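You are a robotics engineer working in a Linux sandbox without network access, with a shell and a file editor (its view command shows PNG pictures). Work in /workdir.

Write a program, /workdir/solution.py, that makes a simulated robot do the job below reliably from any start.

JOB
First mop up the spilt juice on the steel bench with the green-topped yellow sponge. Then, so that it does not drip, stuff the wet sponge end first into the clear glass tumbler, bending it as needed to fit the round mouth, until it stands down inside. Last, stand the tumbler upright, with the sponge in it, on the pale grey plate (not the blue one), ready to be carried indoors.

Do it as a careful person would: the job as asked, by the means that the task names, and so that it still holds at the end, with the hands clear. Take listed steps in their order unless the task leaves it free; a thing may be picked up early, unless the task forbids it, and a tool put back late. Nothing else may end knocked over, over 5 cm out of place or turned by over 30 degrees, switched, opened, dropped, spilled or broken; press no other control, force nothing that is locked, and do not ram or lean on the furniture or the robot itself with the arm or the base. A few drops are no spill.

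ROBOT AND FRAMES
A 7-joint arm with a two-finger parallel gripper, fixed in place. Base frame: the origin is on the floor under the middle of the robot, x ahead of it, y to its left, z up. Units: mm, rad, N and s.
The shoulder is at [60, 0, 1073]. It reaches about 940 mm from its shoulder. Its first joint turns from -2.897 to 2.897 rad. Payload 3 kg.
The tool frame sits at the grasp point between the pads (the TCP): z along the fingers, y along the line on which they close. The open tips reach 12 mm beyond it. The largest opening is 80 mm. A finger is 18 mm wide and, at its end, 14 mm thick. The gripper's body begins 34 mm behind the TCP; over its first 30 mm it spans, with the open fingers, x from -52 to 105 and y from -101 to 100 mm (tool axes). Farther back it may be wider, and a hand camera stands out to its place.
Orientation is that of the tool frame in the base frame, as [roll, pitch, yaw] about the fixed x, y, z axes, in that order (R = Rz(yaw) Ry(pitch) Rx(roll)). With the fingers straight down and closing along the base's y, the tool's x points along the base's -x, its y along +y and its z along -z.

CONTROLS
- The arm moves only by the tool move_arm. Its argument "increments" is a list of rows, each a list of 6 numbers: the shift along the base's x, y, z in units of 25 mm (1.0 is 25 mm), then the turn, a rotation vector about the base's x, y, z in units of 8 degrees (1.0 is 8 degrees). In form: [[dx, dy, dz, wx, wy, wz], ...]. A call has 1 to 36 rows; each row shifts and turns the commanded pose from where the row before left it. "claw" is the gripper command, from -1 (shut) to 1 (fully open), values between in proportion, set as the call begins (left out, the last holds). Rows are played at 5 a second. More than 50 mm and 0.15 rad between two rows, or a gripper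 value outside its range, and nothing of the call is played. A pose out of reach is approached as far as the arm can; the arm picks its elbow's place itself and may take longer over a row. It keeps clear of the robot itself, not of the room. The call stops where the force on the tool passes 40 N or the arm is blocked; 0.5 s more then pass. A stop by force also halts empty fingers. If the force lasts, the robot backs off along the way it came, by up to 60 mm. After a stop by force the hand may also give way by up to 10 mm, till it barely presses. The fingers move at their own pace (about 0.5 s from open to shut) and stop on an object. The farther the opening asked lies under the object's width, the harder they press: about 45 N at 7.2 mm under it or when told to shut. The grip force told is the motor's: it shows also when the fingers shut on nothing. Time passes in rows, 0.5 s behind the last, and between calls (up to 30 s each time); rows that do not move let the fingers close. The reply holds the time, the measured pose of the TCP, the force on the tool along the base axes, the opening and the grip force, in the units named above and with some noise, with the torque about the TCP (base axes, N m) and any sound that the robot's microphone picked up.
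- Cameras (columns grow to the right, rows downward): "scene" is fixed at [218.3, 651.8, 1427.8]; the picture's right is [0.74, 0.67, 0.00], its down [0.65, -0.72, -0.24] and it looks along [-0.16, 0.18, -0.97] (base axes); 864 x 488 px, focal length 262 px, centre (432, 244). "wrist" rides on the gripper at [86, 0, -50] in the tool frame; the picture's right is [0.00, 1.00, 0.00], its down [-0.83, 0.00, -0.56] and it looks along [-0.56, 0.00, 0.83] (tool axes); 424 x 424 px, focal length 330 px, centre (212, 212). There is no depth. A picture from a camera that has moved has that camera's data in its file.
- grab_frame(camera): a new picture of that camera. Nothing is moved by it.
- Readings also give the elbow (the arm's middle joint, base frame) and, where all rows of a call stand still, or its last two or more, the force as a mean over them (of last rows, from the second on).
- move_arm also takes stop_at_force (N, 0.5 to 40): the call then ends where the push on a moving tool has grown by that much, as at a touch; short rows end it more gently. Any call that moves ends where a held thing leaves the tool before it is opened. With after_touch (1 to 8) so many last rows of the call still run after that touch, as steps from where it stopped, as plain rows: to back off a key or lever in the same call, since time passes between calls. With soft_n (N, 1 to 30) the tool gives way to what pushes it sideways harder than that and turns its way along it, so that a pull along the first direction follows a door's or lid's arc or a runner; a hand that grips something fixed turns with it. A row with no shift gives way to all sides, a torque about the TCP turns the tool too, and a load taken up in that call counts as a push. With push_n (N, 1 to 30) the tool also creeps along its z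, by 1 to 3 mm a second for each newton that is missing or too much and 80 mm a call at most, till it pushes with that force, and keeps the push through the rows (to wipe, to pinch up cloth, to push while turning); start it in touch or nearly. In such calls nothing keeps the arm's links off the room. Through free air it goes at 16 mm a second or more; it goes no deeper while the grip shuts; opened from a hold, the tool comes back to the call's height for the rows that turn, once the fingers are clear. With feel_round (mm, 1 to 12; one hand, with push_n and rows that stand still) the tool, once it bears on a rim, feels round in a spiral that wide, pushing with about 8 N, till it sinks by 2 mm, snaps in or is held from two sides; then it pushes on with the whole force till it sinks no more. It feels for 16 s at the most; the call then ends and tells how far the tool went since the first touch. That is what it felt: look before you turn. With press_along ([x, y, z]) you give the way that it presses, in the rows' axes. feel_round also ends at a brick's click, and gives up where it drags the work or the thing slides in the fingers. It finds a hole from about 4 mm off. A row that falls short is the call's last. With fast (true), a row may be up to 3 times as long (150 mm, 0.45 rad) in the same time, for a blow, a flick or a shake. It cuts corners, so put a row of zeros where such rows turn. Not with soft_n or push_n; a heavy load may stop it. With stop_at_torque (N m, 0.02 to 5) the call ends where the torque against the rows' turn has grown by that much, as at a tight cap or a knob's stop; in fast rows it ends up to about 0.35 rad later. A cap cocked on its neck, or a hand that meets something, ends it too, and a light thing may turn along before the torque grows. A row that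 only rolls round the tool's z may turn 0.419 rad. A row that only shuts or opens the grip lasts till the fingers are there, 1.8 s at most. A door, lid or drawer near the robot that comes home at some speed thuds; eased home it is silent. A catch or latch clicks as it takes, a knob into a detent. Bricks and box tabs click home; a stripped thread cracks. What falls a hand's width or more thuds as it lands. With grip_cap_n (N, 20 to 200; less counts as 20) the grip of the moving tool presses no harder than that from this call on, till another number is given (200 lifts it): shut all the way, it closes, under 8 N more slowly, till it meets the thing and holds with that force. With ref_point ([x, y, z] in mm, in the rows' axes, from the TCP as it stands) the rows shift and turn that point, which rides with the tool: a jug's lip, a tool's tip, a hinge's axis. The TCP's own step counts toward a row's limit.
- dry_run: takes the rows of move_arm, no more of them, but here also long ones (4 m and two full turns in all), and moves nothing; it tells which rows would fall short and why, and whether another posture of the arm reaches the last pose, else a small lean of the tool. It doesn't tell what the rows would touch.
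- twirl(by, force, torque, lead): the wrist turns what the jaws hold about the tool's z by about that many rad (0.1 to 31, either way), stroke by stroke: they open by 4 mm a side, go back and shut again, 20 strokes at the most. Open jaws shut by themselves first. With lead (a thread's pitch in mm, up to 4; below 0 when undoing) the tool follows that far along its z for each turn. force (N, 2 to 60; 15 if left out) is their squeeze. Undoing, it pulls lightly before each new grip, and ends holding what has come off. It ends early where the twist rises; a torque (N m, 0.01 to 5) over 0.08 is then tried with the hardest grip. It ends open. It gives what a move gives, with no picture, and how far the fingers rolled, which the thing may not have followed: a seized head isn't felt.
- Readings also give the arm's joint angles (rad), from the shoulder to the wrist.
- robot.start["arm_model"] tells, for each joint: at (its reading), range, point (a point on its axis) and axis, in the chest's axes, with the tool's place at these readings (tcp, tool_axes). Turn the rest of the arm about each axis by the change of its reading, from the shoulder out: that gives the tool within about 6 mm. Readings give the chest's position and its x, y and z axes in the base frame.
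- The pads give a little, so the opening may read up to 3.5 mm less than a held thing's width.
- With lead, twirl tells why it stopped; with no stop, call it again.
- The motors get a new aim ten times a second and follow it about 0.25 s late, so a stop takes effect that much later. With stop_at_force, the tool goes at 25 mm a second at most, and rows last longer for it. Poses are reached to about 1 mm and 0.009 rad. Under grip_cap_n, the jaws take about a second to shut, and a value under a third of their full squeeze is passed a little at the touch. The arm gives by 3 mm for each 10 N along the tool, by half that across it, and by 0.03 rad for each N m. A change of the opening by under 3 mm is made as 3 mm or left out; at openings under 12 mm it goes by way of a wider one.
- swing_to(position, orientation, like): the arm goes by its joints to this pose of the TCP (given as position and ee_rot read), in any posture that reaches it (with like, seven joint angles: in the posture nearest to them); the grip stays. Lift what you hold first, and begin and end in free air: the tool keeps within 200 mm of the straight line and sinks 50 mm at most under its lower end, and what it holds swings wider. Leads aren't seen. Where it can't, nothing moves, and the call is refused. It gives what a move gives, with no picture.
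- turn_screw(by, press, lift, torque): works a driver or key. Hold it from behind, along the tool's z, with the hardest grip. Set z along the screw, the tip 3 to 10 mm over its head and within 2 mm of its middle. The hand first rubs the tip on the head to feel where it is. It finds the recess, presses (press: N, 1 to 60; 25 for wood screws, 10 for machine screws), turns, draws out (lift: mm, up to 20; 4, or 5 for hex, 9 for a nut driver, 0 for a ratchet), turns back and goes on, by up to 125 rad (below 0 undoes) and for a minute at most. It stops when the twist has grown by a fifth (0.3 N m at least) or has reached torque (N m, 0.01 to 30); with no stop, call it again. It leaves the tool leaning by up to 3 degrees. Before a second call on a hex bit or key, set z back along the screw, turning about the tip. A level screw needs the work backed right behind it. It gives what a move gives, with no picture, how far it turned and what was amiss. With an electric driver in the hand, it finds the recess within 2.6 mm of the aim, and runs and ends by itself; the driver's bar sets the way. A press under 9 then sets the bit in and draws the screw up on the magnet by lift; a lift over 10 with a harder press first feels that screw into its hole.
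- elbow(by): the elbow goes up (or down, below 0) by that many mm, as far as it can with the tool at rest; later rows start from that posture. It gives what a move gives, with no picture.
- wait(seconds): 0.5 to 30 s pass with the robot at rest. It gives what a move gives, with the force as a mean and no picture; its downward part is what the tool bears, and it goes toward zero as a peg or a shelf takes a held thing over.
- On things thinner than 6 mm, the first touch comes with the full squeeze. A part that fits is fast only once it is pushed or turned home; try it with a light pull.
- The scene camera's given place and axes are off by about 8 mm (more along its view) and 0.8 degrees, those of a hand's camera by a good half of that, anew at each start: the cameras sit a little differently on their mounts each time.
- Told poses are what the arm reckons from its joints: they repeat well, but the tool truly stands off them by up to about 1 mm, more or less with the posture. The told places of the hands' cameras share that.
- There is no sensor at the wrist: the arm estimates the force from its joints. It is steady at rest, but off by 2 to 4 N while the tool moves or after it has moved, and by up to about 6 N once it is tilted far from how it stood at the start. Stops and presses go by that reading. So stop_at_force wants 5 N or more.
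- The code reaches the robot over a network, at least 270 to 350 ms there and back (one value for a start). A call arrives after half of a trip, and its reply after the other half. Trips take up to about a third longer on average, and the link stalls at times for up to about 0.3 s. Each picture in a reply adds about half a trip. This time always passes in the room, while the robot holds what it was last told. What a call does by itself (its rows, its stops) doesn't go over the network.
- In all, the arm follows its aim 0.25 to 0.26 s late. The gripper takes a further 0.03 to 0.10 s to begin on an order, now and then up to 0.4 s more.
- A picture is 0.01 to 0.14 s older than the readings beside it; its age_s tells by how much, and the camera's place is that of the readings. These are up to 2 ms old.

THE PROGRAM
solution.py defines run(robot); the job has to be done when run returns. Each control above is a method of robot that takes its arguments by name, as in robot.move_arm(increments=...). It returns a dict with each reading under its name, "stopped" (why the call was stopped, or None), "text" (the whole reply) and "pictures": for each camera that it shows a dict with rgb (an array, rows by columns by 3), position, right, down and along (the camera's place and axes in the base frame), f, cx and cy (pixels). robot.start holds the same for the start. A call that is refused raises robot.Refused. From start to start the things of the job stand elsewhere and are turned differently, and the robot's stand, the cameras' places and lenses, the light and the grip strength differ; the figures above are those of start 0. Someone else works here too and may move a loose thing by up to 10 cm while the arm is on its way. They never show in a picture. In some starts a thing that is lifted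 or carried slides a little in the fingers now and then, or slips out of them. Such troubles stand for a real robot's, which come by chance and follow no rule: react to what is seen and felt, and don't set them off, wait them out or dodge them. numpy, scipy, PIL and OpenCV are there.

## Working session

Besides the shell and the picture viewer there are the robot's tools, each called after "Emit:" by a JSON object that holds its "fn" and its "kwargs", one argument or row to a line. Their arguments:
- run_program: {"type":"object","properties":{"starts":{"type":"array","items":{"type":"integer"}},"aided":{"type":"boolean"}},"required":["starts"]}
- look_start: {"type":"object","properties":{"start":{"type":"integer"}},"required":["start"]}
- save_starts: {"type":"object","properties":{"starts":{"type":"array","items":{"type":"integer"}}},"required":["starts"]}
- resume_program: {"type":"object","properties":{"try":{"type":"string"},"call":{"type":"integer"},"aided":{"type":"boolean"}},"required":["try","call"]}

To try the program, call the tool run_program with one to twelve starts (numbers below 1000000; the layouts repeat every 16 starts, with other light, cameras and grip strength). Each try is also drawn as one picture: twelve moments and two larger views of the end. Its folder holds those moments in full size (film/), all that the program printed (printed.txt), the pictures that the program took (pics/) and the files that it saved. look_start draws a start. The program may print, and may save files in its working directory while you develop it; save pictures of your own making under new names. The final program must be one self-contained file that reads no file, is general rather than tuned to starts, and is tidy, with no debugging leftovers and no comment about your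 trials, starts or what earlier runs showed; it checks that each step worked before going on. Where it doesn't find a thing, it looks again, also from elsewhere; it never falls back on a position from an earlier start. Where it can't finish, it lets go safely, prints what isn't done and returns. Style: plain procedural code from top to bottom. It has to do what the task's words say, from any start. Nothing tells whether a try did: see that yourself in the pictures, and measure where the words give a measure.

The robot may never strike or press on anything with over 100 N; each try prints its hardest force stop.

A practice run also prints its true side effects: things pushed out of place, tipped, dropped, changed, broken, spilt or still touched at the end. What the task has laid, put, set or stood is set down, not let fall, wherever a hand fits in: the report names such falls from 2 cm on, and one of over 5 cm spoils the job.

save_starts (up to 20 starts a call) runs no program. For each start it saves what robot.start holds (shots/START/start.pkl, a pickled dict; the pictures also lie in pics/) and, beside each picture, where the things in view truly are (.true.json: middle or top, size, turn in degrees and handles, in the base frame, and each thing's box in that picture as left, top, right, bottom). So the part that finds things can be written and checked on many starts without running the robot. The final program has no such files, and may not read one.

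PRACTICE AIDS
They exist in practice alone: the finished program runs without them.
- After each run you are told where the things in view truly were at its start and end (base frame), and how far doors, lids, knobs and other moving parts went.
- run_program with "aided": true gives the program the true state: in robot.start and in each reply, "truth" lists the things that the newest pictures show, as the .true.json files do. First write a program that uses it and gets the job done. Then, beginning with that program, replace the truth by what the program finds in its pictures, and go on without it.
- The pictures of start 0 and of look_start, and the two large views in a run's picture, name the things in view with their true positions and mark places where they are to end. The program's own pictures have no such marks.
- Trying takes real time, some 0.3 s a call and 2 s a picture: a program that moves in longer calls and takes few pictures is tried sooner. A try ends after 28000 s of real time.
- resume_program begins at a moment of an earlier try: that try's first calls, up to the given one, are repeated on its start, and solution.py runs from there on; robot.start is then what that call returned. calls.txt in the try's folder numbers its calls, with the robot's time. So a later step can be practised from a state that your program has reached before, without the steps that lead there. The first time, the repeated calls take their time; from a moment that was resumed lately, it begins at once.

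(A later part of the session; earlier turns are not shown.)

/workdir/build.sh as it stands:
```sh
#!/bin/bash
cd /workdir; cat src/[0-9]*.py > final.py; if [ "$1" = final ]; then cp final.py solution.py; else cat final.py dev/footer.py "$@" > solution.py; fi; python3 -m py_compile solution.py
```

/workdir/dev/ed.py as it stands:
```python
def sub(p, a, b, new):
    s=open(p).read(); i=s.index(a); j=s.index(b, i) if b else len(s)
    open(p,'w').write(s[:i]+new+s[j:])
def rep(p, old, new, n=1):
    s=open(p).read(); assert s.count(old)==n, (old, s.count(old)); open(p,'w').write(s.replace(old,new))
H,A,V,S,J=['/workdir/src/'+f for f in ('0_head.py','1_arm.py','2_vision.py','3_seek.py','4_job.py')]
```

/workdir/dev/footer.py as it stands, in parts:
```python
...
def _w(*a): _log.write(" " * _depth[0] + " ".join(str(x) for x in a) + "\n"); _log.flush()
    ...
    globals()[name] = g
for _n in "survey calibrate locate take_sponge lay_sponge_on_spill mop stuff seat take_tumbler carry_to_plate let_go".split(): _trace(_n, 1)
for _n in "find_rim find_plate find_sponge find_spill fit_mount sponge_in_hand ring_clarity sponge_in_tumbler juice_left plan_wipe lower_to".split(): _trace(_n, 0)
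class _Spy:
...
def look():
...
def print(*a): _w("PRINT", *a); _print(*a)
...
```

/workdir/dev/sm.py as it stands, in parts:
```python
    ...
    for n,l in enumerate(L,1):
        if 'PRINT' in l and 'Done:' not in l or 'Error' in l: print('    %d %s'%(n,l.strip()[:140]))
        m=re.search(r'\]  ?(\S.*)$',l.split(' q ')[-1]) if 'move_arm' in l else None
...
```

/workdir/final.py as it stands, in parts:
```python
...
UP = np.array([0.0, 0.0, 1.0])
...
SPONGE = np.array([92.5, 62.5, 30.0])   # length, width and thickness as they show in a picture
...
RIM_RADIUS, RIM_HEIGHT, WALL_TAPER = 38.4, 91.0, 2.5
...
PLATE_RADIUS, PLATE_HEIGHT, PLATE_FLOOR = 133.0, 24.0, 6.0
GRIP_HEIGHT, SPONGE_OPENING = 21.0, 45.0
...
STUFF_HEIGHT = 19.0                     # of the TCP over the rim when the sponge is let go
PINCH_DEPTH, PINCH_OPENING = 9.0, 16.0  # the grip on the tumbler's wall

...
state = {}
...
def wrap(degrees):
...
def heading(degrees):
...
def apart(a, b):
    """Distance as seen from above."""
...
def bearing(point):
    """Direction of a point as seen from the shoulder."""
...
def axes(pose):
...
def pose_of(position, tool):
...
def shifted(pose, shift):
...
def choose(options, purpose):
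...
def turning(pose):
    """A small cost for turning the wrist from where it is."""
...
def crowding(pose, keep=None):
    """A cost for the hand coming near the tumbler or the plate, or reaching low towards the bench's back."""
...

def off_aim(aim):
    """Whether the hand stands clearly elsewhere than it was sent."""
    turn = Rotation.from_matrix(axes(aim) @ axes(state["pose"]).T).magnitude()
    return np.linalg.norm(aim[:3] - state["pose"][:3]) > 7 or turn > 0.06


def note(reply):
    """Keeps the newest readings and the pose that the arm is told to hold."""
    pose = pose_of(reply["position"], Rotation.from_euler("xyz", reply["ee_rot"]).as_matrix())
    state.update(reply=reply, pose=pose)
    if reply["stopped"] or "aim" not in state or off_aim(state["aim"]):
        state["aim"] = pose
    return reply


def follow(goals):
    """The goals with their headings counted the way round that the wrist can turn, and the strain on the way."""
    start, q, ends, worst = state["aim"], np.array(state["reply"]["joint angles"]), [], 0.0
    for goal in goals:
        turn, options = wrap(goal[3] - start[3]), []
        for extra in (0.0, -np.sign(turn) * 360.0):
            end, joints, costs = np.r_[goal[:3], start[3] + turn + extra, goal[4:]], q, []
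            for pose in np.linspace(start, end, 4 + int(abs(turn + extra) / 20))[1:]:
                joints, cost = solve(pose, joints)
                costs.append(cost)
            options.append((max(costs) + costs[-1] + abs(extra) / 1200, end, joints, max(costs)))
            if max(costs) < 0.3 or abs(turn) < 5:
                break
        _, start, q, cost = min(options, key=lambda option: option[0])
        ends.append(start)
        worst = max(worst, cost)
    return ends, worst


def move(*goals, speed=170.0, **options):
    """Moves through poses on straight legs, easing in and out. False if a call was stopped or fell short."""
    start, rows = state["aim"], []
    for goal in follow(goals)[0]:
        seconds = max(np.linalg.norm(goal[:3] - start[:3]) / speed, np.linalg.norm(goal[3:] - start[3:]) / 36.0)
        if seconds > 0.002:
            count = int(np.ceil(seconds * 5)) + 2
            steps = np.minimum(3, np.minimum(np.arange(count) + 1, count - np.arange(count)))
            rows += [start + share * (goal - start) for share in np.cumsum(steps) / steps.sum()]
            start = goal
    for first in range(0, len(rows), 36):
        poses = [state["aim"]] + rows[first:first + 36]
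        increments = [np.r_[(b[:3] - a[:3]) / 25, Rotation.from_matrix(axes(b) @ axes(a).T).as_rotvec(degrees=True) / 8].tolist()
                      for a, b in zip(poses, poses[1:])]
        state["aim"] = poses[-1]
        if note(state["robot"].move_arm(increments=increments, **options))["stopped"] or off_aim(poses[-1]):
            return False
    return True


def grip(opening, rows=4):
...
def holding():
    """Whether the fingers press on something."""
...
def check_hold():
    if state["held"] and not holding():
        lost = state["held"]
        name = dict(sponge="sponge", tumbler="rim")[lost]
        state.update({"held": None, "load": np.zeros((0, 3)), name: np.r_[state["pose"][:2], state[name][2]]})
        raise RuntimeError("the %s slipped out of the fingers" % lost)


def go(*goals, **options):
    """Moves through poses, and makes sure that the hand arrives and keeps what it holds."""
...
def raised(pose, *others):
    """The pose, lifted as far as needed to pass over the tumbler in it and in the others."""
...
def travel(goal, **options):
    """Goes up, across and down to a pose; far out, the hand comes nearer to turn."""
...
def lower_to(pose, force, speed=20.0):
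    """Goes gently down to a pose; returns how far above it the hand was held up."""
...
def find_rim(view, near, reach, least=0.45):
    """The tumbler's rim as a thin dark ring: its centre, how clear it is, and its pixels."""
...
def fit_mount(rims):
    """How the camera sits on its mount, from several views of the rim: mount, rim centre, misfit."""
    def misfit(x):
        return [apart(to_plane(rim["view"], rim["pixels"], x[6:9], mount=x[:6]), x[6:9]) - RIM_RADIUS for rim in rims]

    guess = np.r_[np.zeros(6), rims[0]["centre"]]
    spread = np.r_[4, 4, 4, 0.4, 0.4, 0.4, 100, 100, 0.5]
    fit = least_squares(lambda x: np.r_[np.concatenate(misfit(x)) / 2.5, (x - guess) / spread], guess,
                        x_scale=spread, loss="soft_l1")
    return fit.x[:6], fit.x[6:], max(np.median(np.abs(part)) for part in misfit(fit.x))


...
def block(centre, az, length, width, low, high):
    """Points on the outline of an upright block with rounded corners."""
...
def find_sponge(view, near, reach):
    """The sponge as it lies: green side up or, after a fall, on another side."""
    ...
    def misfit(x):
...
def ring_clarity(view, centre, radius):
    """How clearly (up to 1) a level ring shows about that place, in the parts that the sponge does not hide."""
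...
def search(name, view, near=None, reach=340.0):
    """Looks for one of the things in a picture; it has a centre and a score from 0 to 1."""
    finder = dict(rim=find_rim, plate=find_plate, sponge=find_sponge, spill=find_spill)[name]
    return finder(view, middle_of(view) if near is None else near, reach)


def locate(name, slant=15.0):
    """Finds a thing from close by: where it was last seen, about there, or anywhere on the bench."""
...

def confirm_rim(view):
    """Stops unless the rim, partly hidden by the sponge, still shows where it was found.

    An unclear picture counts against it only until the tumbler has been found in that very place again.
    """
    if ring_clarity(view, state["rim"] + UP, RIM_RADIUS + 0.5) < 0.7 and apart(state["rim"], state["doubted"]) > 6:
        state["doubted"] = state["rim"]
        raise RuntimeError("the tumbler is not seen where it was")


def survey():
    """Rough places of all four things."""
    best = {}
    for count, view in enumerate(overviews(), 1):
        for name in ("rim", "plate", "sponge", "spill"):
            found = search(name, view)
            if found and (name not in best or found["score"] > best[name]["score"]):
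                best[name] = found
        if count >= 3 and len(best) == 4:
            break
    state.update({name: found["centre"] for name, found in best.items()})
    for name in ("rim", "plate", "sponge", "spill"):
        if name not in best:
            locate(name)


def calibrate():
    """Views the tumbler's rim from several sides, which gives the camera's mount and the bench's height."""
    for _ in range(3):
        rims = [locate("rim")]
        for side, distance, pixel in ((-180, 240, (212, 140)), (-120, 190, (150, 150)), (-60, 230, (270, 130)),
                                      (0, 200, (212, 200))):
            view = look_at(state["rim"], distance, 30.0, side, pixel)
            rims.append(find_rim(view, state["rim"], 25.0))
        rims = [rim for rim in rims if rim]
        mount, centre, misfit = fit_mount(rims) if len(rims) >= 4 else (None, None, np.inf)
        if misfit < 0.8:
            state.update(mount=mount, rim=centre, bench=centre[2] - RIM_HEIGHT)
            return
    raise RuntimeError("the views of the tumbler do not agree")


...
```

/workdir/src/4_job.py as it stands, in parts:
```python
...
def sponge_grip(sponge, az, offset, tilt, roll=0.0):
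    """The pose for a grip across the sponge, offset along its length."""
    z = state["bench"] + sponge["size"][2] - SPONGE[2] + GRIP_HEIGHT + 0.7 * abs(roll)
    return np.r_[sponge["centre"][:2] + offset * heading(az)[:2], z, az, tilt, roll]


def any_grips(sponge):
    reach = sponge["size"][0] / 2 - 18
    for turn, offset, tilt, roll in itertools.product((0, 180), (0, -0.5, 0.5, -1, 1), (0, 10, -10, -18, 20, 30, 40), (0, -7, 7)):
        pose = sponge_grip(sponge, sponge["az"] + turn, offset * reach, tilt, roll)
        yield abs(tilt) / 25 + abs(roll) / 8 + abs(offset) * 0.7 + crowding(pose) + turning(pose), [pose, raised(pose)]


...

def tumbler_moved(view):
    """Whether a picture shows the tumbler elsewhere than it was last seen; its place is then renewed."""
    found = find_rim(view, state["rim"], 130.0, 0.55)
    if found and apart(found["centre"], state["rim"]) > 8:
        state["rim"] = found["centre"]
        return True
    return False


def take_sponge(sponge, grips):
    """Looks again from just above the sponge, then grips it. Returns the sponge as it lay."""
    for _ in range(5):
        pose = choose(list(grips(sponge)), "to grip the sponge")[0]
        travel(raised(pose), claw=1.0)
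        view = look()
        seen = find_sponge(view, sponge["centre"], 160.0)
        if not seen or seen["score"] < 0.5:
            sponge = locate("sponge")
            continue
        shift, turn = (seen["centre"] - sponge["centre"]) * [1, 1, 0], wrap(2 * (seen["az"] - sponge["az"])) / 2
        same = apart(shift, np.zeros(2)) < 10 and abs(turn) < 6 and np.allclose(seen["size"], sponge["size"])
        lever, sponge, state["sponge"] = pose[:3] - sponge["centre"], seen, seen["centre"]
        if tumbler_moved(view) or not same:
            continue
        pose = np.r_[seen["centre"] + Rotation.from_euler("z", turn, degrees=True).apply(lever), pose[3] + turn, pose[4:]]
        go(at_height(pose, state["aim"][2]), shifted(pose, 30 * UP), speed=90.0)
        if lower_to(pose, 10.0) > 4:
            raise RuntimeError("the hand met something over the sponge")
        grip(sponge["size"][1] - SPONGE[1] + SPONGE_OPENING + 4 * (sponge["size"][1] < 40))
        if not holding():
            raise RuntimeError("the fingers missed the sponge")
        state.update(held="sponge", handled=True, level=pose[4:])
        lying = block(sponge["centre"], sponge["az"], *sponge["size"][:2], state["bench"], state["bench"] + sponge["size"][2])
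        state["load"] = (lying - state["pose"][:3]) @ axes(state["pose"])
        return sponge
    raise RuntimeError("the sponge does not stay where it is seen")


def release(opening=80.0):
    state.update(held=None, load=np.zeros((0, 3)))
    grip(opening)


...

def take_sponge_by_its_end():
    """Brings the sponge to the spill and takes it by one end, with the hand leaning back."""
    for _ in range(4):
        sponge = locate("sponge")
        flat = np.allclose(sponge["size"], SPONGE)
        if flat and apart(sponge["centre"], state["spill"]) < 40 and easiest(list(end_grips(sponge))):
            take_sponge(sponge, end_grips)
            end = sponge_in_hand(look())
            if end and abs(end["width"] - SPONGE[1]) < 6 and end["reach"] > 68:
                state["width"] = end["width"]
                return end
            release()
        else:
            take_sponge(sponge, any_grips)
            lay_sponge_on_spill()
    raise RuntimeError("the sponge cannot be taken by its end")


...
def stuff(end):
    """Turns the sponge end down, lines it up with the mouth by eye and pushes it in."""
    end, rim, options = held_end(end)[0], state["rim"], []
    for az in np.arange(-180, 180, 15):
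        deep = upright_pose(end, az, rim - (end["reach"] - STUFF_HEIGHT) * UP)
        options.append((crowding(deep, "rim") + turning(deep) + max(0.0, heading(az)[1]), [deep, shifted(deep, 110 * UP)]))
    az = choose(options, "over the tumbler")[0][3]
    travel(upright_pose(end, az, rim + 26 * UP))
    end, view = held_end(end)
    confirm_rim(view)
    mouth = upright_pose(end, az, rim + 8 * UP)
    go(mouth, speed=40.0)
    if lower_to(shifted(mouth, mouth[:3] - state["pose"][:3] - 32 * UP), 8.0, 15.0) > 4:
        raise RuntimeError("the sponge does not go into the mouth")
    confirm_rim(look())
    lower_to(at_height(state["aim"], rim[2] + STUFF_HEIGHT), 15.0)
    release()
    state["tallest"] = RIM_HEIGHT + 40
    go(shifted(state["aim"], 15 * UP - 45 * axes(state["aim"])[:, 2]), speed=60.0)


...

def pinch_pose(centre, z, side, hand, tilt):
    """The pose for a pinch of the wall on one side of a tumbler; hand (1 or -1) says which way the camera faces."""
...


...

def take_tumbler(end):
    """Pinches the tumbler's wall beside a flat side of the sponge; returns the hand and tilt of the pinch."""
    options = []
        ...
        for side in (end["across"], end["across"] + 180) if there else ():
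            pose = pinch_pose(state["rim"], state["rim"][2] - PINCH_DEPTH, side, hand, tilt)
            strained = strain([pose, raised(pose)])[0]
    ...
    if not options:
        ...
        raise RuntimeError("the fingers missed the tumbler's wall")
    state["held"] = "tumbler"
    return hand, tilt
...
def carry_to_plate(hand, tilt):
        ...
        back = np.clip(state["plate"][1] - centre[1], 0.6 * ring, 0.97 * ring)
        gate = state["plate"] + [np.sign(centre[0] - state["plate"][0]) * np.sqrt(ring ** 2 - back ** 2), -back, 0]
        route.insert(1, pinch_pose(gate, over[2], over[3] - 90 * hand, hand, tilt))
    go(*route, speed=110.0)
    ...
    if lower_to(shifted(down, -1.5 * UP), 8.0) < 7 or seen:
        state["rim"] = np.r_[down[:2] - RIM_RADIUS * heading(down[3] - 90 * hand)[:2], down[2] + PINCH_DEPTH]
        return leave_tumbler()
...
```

```bash
cd /workdir && python3 - <<'E'
import sys; sys.path.insert(0,'dev')
from ed import *
sub(A,'def off_aim','def follow','''def note(reply):
    state.update(reply=reply, pose=pose_of(reply["position"], Rotation.from_euler("xyz", reply["ee_rot"]).as_matrix()))
    return reply


def turn_between(a, b):
    """The rotation vector, in degrees, from one pose to another."""
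    return Rotation.from_matrix(axes(b) @ axes(a).T).as_rotvec(degrees=True)


def is_at(pose):
    return np.linalg.norm(pose[:3] - state["pose"][:3]) < 8 and np.linalg.norm(turn_between(pose, state["pose"])) < 4


''')
sub(A,'''        poses = [state["aim"]] + rows''','''            return False
    return True''','''        poses = [state["pose"]] + rows[first:first + 36]
        increments = [np.r_[(b[:3] - a[:3]) / 25, turn_between(a, b) / 8].tolist() for a, b in zip(poses, poses[1:])]
        if note(state["robot"].move_arm(increments=increments, **options))["stopped"] or not is_at(poses[-1]):
''')
for p in (A,S,J):
    s=open(p).read().replace('state["aim"]','state["pose"]'); open(p,'w').write(s)
rep(J,'shifted(mouth, mouth[:3] - state["pose"][:3] - 32 * UP)','shifted(mouth, -32 * UP)')
rep(V,'max(np.median(np.abs(part)) for part in misfit(fit.x))','np.median(np.abs(np.concatenate(misfit(fit.x))))')
rep(S,'if misfit < 0.8:','if misfit < 0.9:')
rep(H,'PINCH_DEPTH, PINCH_OPENING = 9.0, 16.0 ','PINCH_DEPTH, PINCH_OPENING = 14.0, 16.0')
sub(J,'def pinch_pose','def take_tumbler','''def pinch_pose(rim, side, hand, tilt):
    """The pose for a pinch of the wall on one side of a rim; hand (1 or -1) says which way the camera faces."""
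    lean = Rotation.from_rotvec(heading(side + 90) * WALL_TAPER, degrees=True).as_matrix()
    point = rim + (RIM_RADIUS - 0.8) * heading(side) - (PINCH_DEPTH - abs(tilt) / 5) * UP
    return pose_of(point, lean @ axes([0, 0, 0, side + 90 * hand, tilt, 0]))


def plate_poses(hand, tilt):
    """Ways to hold the tumbler on the plate, at its middle or, if that is far out, a little nearer."""
    towards, rim = bearing(state["plate"]), state["plate"] + (PLATE_FLOOR + RIM_HEIGHT - PLATE_HEIGHT) * UP
    for turn, short in itertools.product(np.arange(-100, 101, 25), (0, 10, 20)):
        pose = pinch_pose(rim - short * heading(towards), towards + 180 + turn, hand, tilt)
        yield short / 8 + abs(turn) / 400, [shifted(pose, 36 * UP), pose]


''')
rep(J,'pinch_pose(state["rim"], state["rim"][2] - PINCH_DEPTH, side, hand, tilt)','pinch_pose(state["rim"], side, hand, tilt)',2)
rep(J,'route.insert(1, pinch_pose(gate, over[2], over[3] - 90 * hand, hand, tilt))','route.insert(1, shifted(over, gate))')
rep(J,'gate = state["plate"] + [np.sign(centre[0] - state["plate"][0]) * np.sqrt(ring ** 2 - back ** 2), -back, 0]','gate = [np.sign(centre[0] - state["plate"][0]) * np.sqrt(ring ** 2 - back ** 2), -back, 0]')
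rep(J,'state["rim"] = np.r_[down[:2] - RIM_RADIUS * heading(down[3] - 90 * hand)[:2], down[2] + PINCH_DEPTH]','state["rim"] = down[:3] - RIM_RADIUS * heading(down[3] - 90 * hand) + PINCH_DEPTH * UP')
rep(J,'def take_sponge_by_its_end','''def topple(sponge):
    """Tips a sponge that stands on an edge onto a broad side, with the shut fingers."""
    options, height = [], sponge["size"][2]
    for way, turn in itertools.product((sponge["az"] + 90, sponge["az"] - 90), (0, 90, 180, 270)):
        top = np.r_[sponge["centre"][:2], state["bench"] + height - 4, way + turn, 0, 0]
        start, end = shifted(top, -42 * heading(way)), shifted(top, (0.35 * height + 5) * heading(way))
        landing = sponge["centre"] + (height / 2 + 15) * heading(way)
        cost = crowding(start) + crowding(end) + max(0.0, 110 - apart(landing, state["rim"])) / 10 + turning(start)
        options.append((cost + apart(landing, state["spill"] + [0, 40, 0]) / 40, [start, end, raised(start)]))
    start, end = choose(options, "to tip the sponge over")[:2]
    travel(raised(start), claw=-1.0)
    lower_to(start, 8.0)
    move(end, speed=25.0, stop_at_force=10.0)
    go(raised(state["pose"]), speed=80.0)


def take_sponge_by_its_end''')
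rep(J,'''        flat = np.allclose(sponge["size"], SPONGE)
        if flat and apart(''','''        if sponge["size"][2] > SPONGE[2]:
            topple(sponge)
        elif apart(''')
rep(J,'''    for _ in range(4):
        sponge = locate("sponge")''','''    for _ in range(5):
        sponge = locate("sponge")''')
rep(J,'''    z = state["bench"] + sponge["size"][2] - SPONGE[2] + GRIP_HEIGHT + 0.7 * abs(roll)
''','''    z = state["bench"] + GRIP_HEIGHT + 0.7 * abs(roll)
''')
rep(J,'reach = sponge["size"][0] / 2 - 18','reach = SPONGE[0] / 2 - 18')
sub(J,'def take_sponge(','def release','''def take_sponge(sponge, grips):
    """Looks again from just above the sponge that lies flat, then grips it."""
    pose = choose(list(grips(sponge)), "to grip the sponge")[0]
    travel(raised(pose), claw=1.0)
    view = look()
    seen = find_sponge(view, sponge["centre"], 160.0)
    if tumbler_moved(view) or not seen or apart(seen["centre"], sponge["centre"]) > 10:
        state["sponge"] = (seen or sponge)["centre"]
        raise RuntimeError("the sponge or the tumbler is not seen where it was")
    if lower_to(shifted(pose, 30 * UP), 10.0) > 4 or lower_to(pose, 10.0) > 4:
        raise RuntimeError("the hand met something over the sponge")
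    grip(SPONGE_OPENING)
    if not holding():
        raise RuntimeError("the fingers missed the sponge")
    lying = block(sponge["centre"], sponge["az"], *SPONGE[:2], state["bench"], state["bench"] + SPONGE[2])
    state.update(held="sponge", handled=True, level=pose[4:], load=(lying - pose[:3]) @ axes(pose))


''')
rep(J,'''    if lower_to(shifted(pose, 30 * UP), 10.0) > 4 or lower_to(pose, 10.0) > 4:
''','''    if lower_to(pose, 10.0) > 4:
''')
rep('dev/footer.py','"survey calibrate locate ','"survey calibrate locate topple ')
E
./build.sh; python3 - <<'E'
import re,glob,numpy as np
# difference between the first and the second look at the sponge, and each against the truth
for d in sorted(glob.glob('/workdir/runs/013_*')):
    L=open(d+'/log.txt').read().split('\n'); o=[]
    for k,l in enumerate(L):
        m=re.search(r'find_sponge view#(\d+) \{centre:(\[[^]]*\]), az:([\d.]+).*score:([\d.]+)',l)
        t=re.search(r'spo(\[[^]]*\])',L[k-1])
        if m and t and int(m.group(1))>7: o.append('%.1f/%s/%s'%(np.linalg.norm((np.array(eval(m.group(2)))-eval(t.group(1)))[:2]),m.group(3)[:-1],m.group(4)))
    print(d[-7:],*o[-4:])
E
```

```text
start14 0.5/51.8/0.98 0.7/52.0/0.92 0.2/44.3/0.96 0.9/44.3/0.92
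start15 1.0/178.2/0.93 0.8/178.6/0.89 0.6/45.1/0.93 0.4/45.2/0.90
start16 0.6/21.6/0.90 0.4/21.7/0.88 0.9/43.9/0.91 1.0/44.0/0.88
start17 0.7/173.3/0.96 0.9/173.4/0.92 0.9/134.3/0.95 0.6/134.5/0.93
start18 0.2/84.8/0.96 0.3/84.7/0.94 0.1/135.5/0.96 0.4/134.9/0.95
start19 0.8/143.0/0.92 1.2/143.4/0.89 0.3/135.5/0.92 0.4/135.1/0.90
start20 0.1/37.9/0.91 1.1/37.7/0.90 0.9/45.6/0.91 1.2/45.3/0.90
start21 0.1/124.4/0.93 0.6/124.7/0.91 0.4/134.9/0.93 0.2/134.4/0.92
start22 0.2/90.2/0.94 0.4/89.7/0.93 0.7/46.1/0.93 0.5/45.7/0.90
start23 0.6/88.6/0.94 1.1/88.3/0.90 0.3/46.0/0.93 0.3/45.7/0.89
start40 0.1/79.6/0.92 0.3/79.8/0.93 0.1/135.3/0.92 0.6/136.1/0.90
start43 0.1/106.3/0.93 0.9/106.3/0.89 0.8/135.0/0.94 0.8/135.2/0.91
```

```bash
cd /workdir && python3 - <<'E'
import sys; sys.path.insert(0,'dev')
from ed import *
sub(S,'def confirm_rim','def survey','''def doubt(name):
    """Stops for a new search after an unclear picture, unless such a search has found the thing in this very place."""
    if apart(state[name], state["doubted"]) > 6:
        state["doubted"] = state[name]
        raise RuntimeError("the %s is not seen where it was" % name)


def confirm_tumbler(view):
    if ring_clarity(view, state["rim"] + UP, RIM_RADIUS + 0.5) < 0.7:
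        doubt("rim")


''')
sub(J,'def tumbler_moved','def take_sponge(','')
sub(J,'''    seen = find_sponge(view, sponge["centre"], 160.0)''','''    if lower_to(pose, 10.0) > 4:''','''    seen, rim = find_sponge(view, sponge["centre"], 160.0), find_rim(view, state["rim"], 130.0, 0.55)
    if rim and apart(rim["centre"], state["rim"]) > 8:
        state["rim"] = rim["centre"]
        raise RuntimeError("the tumbler has been moved")
    if not seen or apart(seen["centre"], sponge["centre"]) > 5 or abs(wrap(2 * (seen["az"] - sponge["az"]))) > 12:
        doubt("sponge")
''')
s=open(J).read().replace('confirm_rim','confirm_tumbler'); open(J,'w').write(s)
for p in (A,V,S,J):
    s=open(p).read().replace('"rim"','"tumbler"').replace('dict(rim=','dict(tumbler='); open(p,'w').write(s)
rep(S,'name.replace("tumbler", "tumbler")','name')
rep(A,'''        lost = state["held"]
        name = dict(sponge="sponge", tumbler="tumbler")[lost]
        state.update({"held": None, "load": np.zeros((0, 3)), name: np.r_[state["pose"][:2], state[name][2]]})
        raise RuntimeError("the %s slipped out of the fingers" % lost)
''','''        name = state["held"]
        state.update({"held": None, "load": np.zeros((0, 3)), name: np.r_[state["pose"][:2], state[name][2]]})
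        raise RuntimeError("the %s slipped out of the fingers" % name)
''')
E
cat > dev/fault.py <<'E'

# ---- fault injection: (function, what, amount), each used once, in order
import inspect as _ins
_LAYOUT = {598:0,564:1,543:2,314:3,423:4,556:5,492:6,404:7,685:8,392:9,568:10,619:11,405:12,451:13,399:14,577:15}
_todo = []
_ga = _Spy.__getattr__
def _getattr(s, n):
    call = _ga(s, n)
    if n != "move_arm": return call
    def faulty(**k):
        stack = [f.function for f in _ins.stack(0)]
        rows = k["increments"]
        if _todo and _todo[0][1] == "drop" and _todo[0][0] in stack and state["held"] and len(rows) > 7:
            where = _todo.pop(0)[2]
            if where > 1:   # distance of the TCP from the plate's middle
                path = state["pose"][:3] + 25 * np.cumsum(np.array(rows)[:, :3], 0)
                rel = state["tumbler"] - state["pose"][:3]
                final = state["plate"] - path[-1]
                d = apart(path + final, state["plate"]); m = int(np.argmax(d < where))
                share = (d[m - 1] - where) / (d[m - 1] - d[m])
                rows = rows[:m] + [list(np.array(rows[m]) * share)]
            else: rows = rows[:max(1, int(len(rows) * where))]
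            call(increments=rows)
            op = 0 if state["held"] == "tumbler" else SPONGE_OPENING
            _w("FAULT drop", state["held"])
            call(increments=[[0.0] * 6] * 5, claw=1.0 if op else -0.6)
            r = dict(call(increments=[[0.0] * 6] * 4, claw=op / 40 - 1)); r["stopped"] = "the held thing left the tool"
            return r
        return call(**k)
    return faulty
_Spy.__getattr__ = _getattr
def _inject(name):
    f = globals()[name]
    def g(*a, **k):
        if _todo and _todo[0][0] == name and _todo[0][1] != "drop":
            _, what, d = _todo.pop(0); _w("FAULT shift", what, d)
            state[what] = state[what] + np.r_[d, 0]
            if what == "sponge": a[0]["centre"] = state[what]
            if what == "tumbler" and isinstance(a[0], dict) and "top" in a[0]: a[0]["top"] = a[0]["top"] + np.r_[d, 0]
        return f(*a, **k)
    g.__name__ = name
    globals()[name] = g
for _n in ("stuff", "seat", "take_tumbler", "carry_to_plate", "take_sponge"): _inject(_n)
_survey = survey
def survey():
    _survey()
    x = [t for t in state["robot"].start["truth"] if t["name"] == "sponge"] or [v["truth"]["sponge"] for v in _views if "sponge" in v["truth"]]
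    _todo[:] = FAULTS[_LAYOUT[int(round(x[0]["centre"][0]))]]
E
cat > dev/f1.py <<'E'
FAULTS = {
 0: [("stuff","drop",0.5), ("carry_to_plate","drop",60)],
 1: [("stuff","drop",0.8), ("carry_to_plate","drop",100)],
 2: [("stuff","drop",1.0), ("carry_to_plate","drop",135)],
 3: [("juice_left","drop",0.9), ("carry_to_plate","drop",80)],
 4: [("lay_sponge_on_spill","drop",0.45), ("carry_to_plate","drop",120)],
 5: [("stuff","tumbler",[45,-20]), ("seat","tumbler",[-30,-30]), ("carry_to_plate","plate",[10,-55])],
 6: [("take_sponge","sponge",[40,30]), ("take_tumbler","tumbler",[25,20]), ("carry_to_plate","plate",[70,-60])],
 7: [("stuff","drop",0.65), ("carry_to_plate","drop",150)],
}
E
./build.sh dev/fault.py dev/f1.py; sed -i "s/if 'PRINT' in l and/if 'FAULT' in l or '> topple' in l or 'PRINT' in l and/" dev/sm.py; grep -n '"rim"\|rim=' src/*.py
```

```text
src/3_seek.py:110:            state.update(mount=mount, rim=centre, bench=centre[2] - RIM_HEIGHT)
```

Emit:
{"fn": "run_program", "kwargs": {
  "starts": [48,49,50,51,52,53,54,55],
  "aided": true
}}

```text
start 48: the program ran to its end; ended at 880 s after 372 calls; force stops 0; side effects: none; picture: runs/014_start48/film.png
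truly, at the start (base frame, mm): sponge middle [598.0, 578.0, 876.0]; glass top [285.0, 437.0, 872.0], turned -97.0 degrees; tumbler middle [285.0, 437.0, 906.0], turned -97.0 degrees; serving plate middle [8.0, 771.0, 872.0], turned 78.0 degrees; left bench drawer middle [250.0, 637.0, 736.0], slid to 0.0 (shut 0.0, open 380.0)
truly, at the end (base frame, mm): sponge middle [22.0, 718.0, 932.0]; glass top [25.0, 706.0, 886.0], turned -98.0 degrees; tumbler middle [23.0, 714.0, 919.0], turned -98.0 degrees; serving plate middle [8.0, 771.0, 872.0], turned 78.0 degrees
truly, parts that move: left bench drawer slides from 0 (shut) to 380 (open) mm: 0 at the start, 0 to 0 on the way, 0 at the end; smoker box lid turns from 0 (shut) to 110 (open) degrees: -0 at the start, -0 to -0 on the way, -0 at the end; right bench drawer slides from 0 (shut) to 380 (open) mm: 0 at the start, 0 to 0 on the way, 0 at the end
Setback: the sponge slipped out of the fingers
Setback: the arm did not get there: the held thing left the tool
Setback: the tumbler is not to be seen
Setback: the tumbler is not to be seen
Setback: the tumbler is not to be seen
Setback: the tumbler is not to be seen
Setback: the tumbler is not to be seen
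Setback: the tumbler is not to be seen
Setback: the tumbler is not to be seen
Setback: the tumbler is not to be seen
Setback: the tumbler is not to be seen
Setback: the tumbler is not to be seen
Setback: the tumbler is not to be seen
Setback: the tumbler is not to be seen
Not done: standing the tumbler on the grey plate.

start 49: the program ran to its end; ended at 473 s after 194 calls; force stops 0; side effects: none; picture: runs/014_start49/film.png
truly, at the start (base frame, mm): sponge middle [564.0, 498.0, 876.0]; glass top [450.0, 626.0, 872.0], turned -25.0 degrees; tumbler middle [450.0, 626.0, 906.0], turned -25.0 degrees; serving plate middle [147.0, 737.0, 872.0], turned -178.0 degrees
truly, at the end (base frame, mm): sponge middle [147.0, 739.0, 925.0]; tumbler middle [147.0, 738.0, 912.0], turned -59.0 degrees; serving plate middle [147.0, 737.0, 872.0], turned -178.0 degrees
truly, parts that move: smoker box lid turns from 0 (shut) to 110 (open) degrees: -0 at the start, -0 to -0 on the way, -0 at the end; left bench drawer slides from 0 (shut) to 380 (open) mm: 0 at the start, 0 to 0 on the way, 0 at the end
Setback: the sponge slipped out of the fingers
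Setback: the arm did not get there: the held thing left the tool
Setback: the tumbler is not to be seen
Setback: the tumbler is not seen where it was
Done: the juice is mopped up and the tumbler stands on the grey plate with the sponge in it.

start 50: the program ran to its end; ended at 450 s after 189 calls; force stops 0; side effects: none; picture: runs/014_start50/film.png
truly, at the start (base frame, mm): sponge middle [543.0, 576.0, 876.0]; glass top [393.0, 611.0, 872.0], turned 97.0 degrees; tumbler middle [393.0, 611.0, 906.0], turned 97.0 degrees; serving plate middle [80.0, 700.0, 872.0], turned 0.0 degrees
truly, at the end (base frame, mm): sponge middle [283.0, 698.0, 876.0]; tumbler middle [393.0, 611.0, 906.0], turned 98.0 degrees; serving plate middle [80.0, 700.0, 872.0], turned 0.0 degrees; smoker box lid middle [430.0, 737.0, 908.0], turned to -0.0 degrees (shut 0.0, open 110.0); smoker box middle [430.0, 742.0, 883.0], turned -1.0 degrees; wood chunk bowl middle [330.0, 940.0, 894.0], turned 0.0 degrees; clean foil pan middle [645.0, 750.0, 878.0], turned 90.0 degrees
truly, parts that move: smoker box lid turns from 0 (shut) to 110 (open) degrees: -0 at the start, -0 to -0 on the way, -0 at the end
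Setback: the sponge slipped out of the fingers
Setback: the hand met something over the sponge
Setback: the hand met something over the sponge
Setback: the hand met something over the sponge
Setback: the hand met something over the sponge
Setback: the hand met something over the sponge
Setback: the hand met something over the sponge
Setback: the hand met something over the sponge
Setback: the hand met something over the sponge
Setback: the hand met something over the sponge
Setback: the hand met something over the sponge
Setback: the hand met something over the sponge
Setback: the hand met something over the sponge
Setback: the hand met something over the sponge
Setback: the hand met something over the sponge
Setback: the hand met something over the sponge
Not done: standing the sponge in the tumbler, standing the tumbler on the grey plate.

start 51: the program ran to its end; ended at 354 s after 136 calls; force stops 0; side effects: none; picture: runs/014_start51/film.png
truly, at the start (base frame, mm): sponge middle [314.0, 533.0, 876.0]; glass top [428.0, 614.0, 872.0], turned 179.0 degrees; tumbler middle [428.0, 614.0, 906.0], turned 179.0 degrees; serving plate middle [77.0, 857.0, 872.0], turned 85.0 degrees
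truly, at the end (base frame, mm): sponge middle [80.0, 860.0, 926.0]; glass top [80.0, 860.0, 878.0], turned 18.0 degrees; tumbler middle [80.0, 860.0, 912.0], turned 18.0 degrees; serving plate middle [77.0, 857.0, 872.0], turned 86.0 degrees; hickory chunk middle [315.0, 990.0, 898.0], turned 90.0 degrees; water jug middle [60.0, 1140.0, 965.0], turned -40.0 degrees; hickory chunk middle [330.0, 975.0, 878.0], turned 0.0 degrees; wood chunk bowl middle [330.0, 990.0, 894.0], turned 0.0 degrees; smoker box lid middle [430.0, 786.0, 908.0], turned to -0.0 degrees (shut 0.0, open 110.0); hickory chunk middle [345.0, 991.0, 898.0], turned 90.0 degrees
truly, parts that move: smoker box lid turns from 0 (shut) to 110 (open) degrees: -0 at the start, -0 to -0 on the way, -0 at the end; left bench drawer slides from 0 (shut) to 380 (open) mm: 0 at the start, 0 to 0 on the way, 0 at the end; grill cleaner bottle trigger turns from 0 (shut) to 20 (open) degrees: -0 at the start, -0 to -0 on the way, -0 at the end
Setback: the sponge slipped out of the fingers
Setback: the arm did not get there: the held thing left the tool
Done: the juice is mopped up and the tumbler stands on the grey plate with the sponge in it.

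start 52: the program ran to its end; ended at 2130 s after 688 calls; force stops 0; side effects: none; picture: runs/014_start52/film.png
truly, at the start (base frame, mm): sponge middle [423.0, 507.0, 876.0]; glass top [298.0, 565.0, 872.0], turned 67.0 degrees; tumbler middle [298.0, 565.0, 906.0], turned 67.0 degrees; serving plate middle [60.0, 731.0, 872.0], turned 4.0 degrees
truly, at the end (base frame, mm): sponge middle [143.0, 474.0, 876.0]; glass top [298.0, 565.0, 872.0], turned 67.0 degrees; tumbler middle [298.0, 565.0, 906.0], turned 67.0 degrees; serving plate middle [60.0, 731.0, 872.0], turned 4.0 degrees; smoker box lid middle [430.0, 736.0, 908.0], turned to -0.0 degrees (shut 0.0, open 110.0); smoker box middle [430.0, 740.0, 883.0], turned 0.0 degrees
truly, parts that move: smoker box lid turns from 0 (shut) to 110 (open) degrees: -0 at the start, -0 to -0 on the way, -0 at the end; left bench drawer slides from 0 (shut) to 380 (open) mm: 0 at the start, 0 to 0 on the way, 0 at the end
Setback: the sponge slipped out of the fingers
Setback: juice is still on the bench
Setback: juice is still on the bench
Setback: juice is still on the bench
Setback: juice is still on the bench
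Setback: juice is still on the bench
Setback: juice is still on the bench
Setback: juice is still on the bench
Setback: juice is still on the bench
Setback: juice is still on the bench
Setback: juice is still on the bench
Setback: juice is still on the bench
Setback: juice is still on the bench
Setback: juice is still on the bench
Setback: juice is still on the bench
Setback: juice is still on the bench
Not done: mopping up the juice, standing the sponge in the tumbler, standing the tumbler on the grey plate.

start 53: the program ran to its end; ended at 316 s after 132 calls; force stops 0; side effects: none; picture: runs/014_start53/film.png
truly, at the start (base frame, mm): sponge middle [556.0, 620.0, 876.0]; tumbler middle [377.0, 679.0, 906.0], turned 138.0 degrees; serving plate middle [80.0, 800.0, 872.0], turned 0.0 degrees
truly, at the end (base frame, mm): sponge middle [81.0, 804.0, 926.0]; tumbler middle [81.0, 803.0, 912.0], turned 103.0 degrees; serving plate middle [80.0, 799.0, 872.0], turned 0.0 degrees
truly, parts that move: smoker box lid turns from 0 (shut) to 110 (open) degrees: -0 at the start, -0 to -0 on the way, -0 at the end; left bench drawer slides from 0 (shut) to 380 (open) mm: 0 at the start, 0 to 0 on the way, 0 at the end
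Setback: the tumbler is not seen where it was
Setback: the tumbler is not seen where it was
Setback: the tumbler did not meet the plate's floor
Done: the juice is mopped up and the tumbler stands on the grey plate with the sponge in it.

start 54: the program ran to its end; ended at 737 s after 327 calls; force stops 0; side effects: glass tipped; picture: runs/014_start54/film.png
truly, at the start (base frame, mm): sponge middle [492.0, 497.0, 876.0]; glass top [367.0, 534.0, 872.0], turned 69.0 degrees; tumbler middle [367.0, 534.0, 906.0], turned 69.0 degrees; serving plate middle [-6.0, 745.0, 872.0], turned 0.0 degrees
truly, at the end (base frame, mm): sponge middle [22.0, 599.0, 912.0]; glass top [23.0, 554.0, 895.0], turned 15.0 degrees; tumbler middle [22.0, 586.0, 908.0], turned 15.0 degrees; serving plate middle [-12.0, 765.0, 872.0], turned 2.0 degrees
truly, parts that move: smoker box lid turns from 0 (shut) to 110 (open) degrees: -0 at the start, -0 to -0 on the way, -0 at the end
Setback: the sponge is not seen where it was
Setback: the tumbler is not seen where it was
Setback: the tumbler did not meet the plate's floor
Setback: the tumbler slipped out of the fingers
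Setback: the tumbler is not to be seen
Setback: the tumbler is not to be seen
Setback: the tumbler is not to be seen
Setback: the tumbler is not to be seen
Setback: the tumbler is not to be seen
Setback: the tumbler is not to be seen
Setback: the tumbler is not to be seen
Setback: the tumbler is not to be seen
Setback: the tumbler is not to be seen
Setback: the tumbler is not to be seen
Not done: standing the tumbler on the grey plate.

start 55: the program ran to its end; ended at 818 s after 366 calls; force stops 0; side effects: glass tipped; picture: runs/014_start55/film.png
truly, at the start (base frame, mm): sponge middle [404.0, 573.0, 876.0]; glass top [282.0, 518.0, 872.0], turned -130.0 degrees; tumbler middle [282.0, 518.0, 906.0], turned -130.0 degrees; serving plate middle [45.0, 747.0, 872.0], turned -93.0 degrees
truly, at the end (base frame, mm): sponge middle [97.0, 496.0, 898.0]; glass top [90.0, 544.0, 896.0], turned -171.0 degrees; tumbler middle [95.0, 510.0, 898.0], turned -171.0 degrees; serving plate middle [43.0, 746.0, 872.0], turned -92.0 degrees
truly, parts that move: smoker box lid turns from 0 (shut) to 110 (open) degrees: -0 at the start, -0 to -0 on the way, -0 at the end; left bench drawer slides from 0 (shut) to 380 (open) mm: 0 at the start, 0 to 0 on the way, 0 at the end
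Setback: the sponge slipped out of the fingers
Setback: the arm did not get there: the held thing left the tool
Setback: the tumbler is not to be seen
Setback: the tumbler is not to be seen
Setback: the tumbler is not to be seen
Setback: the tumbler is not to be seen
Setback: the tumbler is not to be seen
Setback: the tumbler is not to be seen
Setback: the tumbler is not to be seen
Setback: the tumbler is not to be seen
Setback: the tumbler is not to be seen
Setback: the tumbler is not to be seen
Setback: the tumbler is not to be seen
Setback: the tumbler is not to be seen
Not done: standing the tumbler on the grey plate.
```

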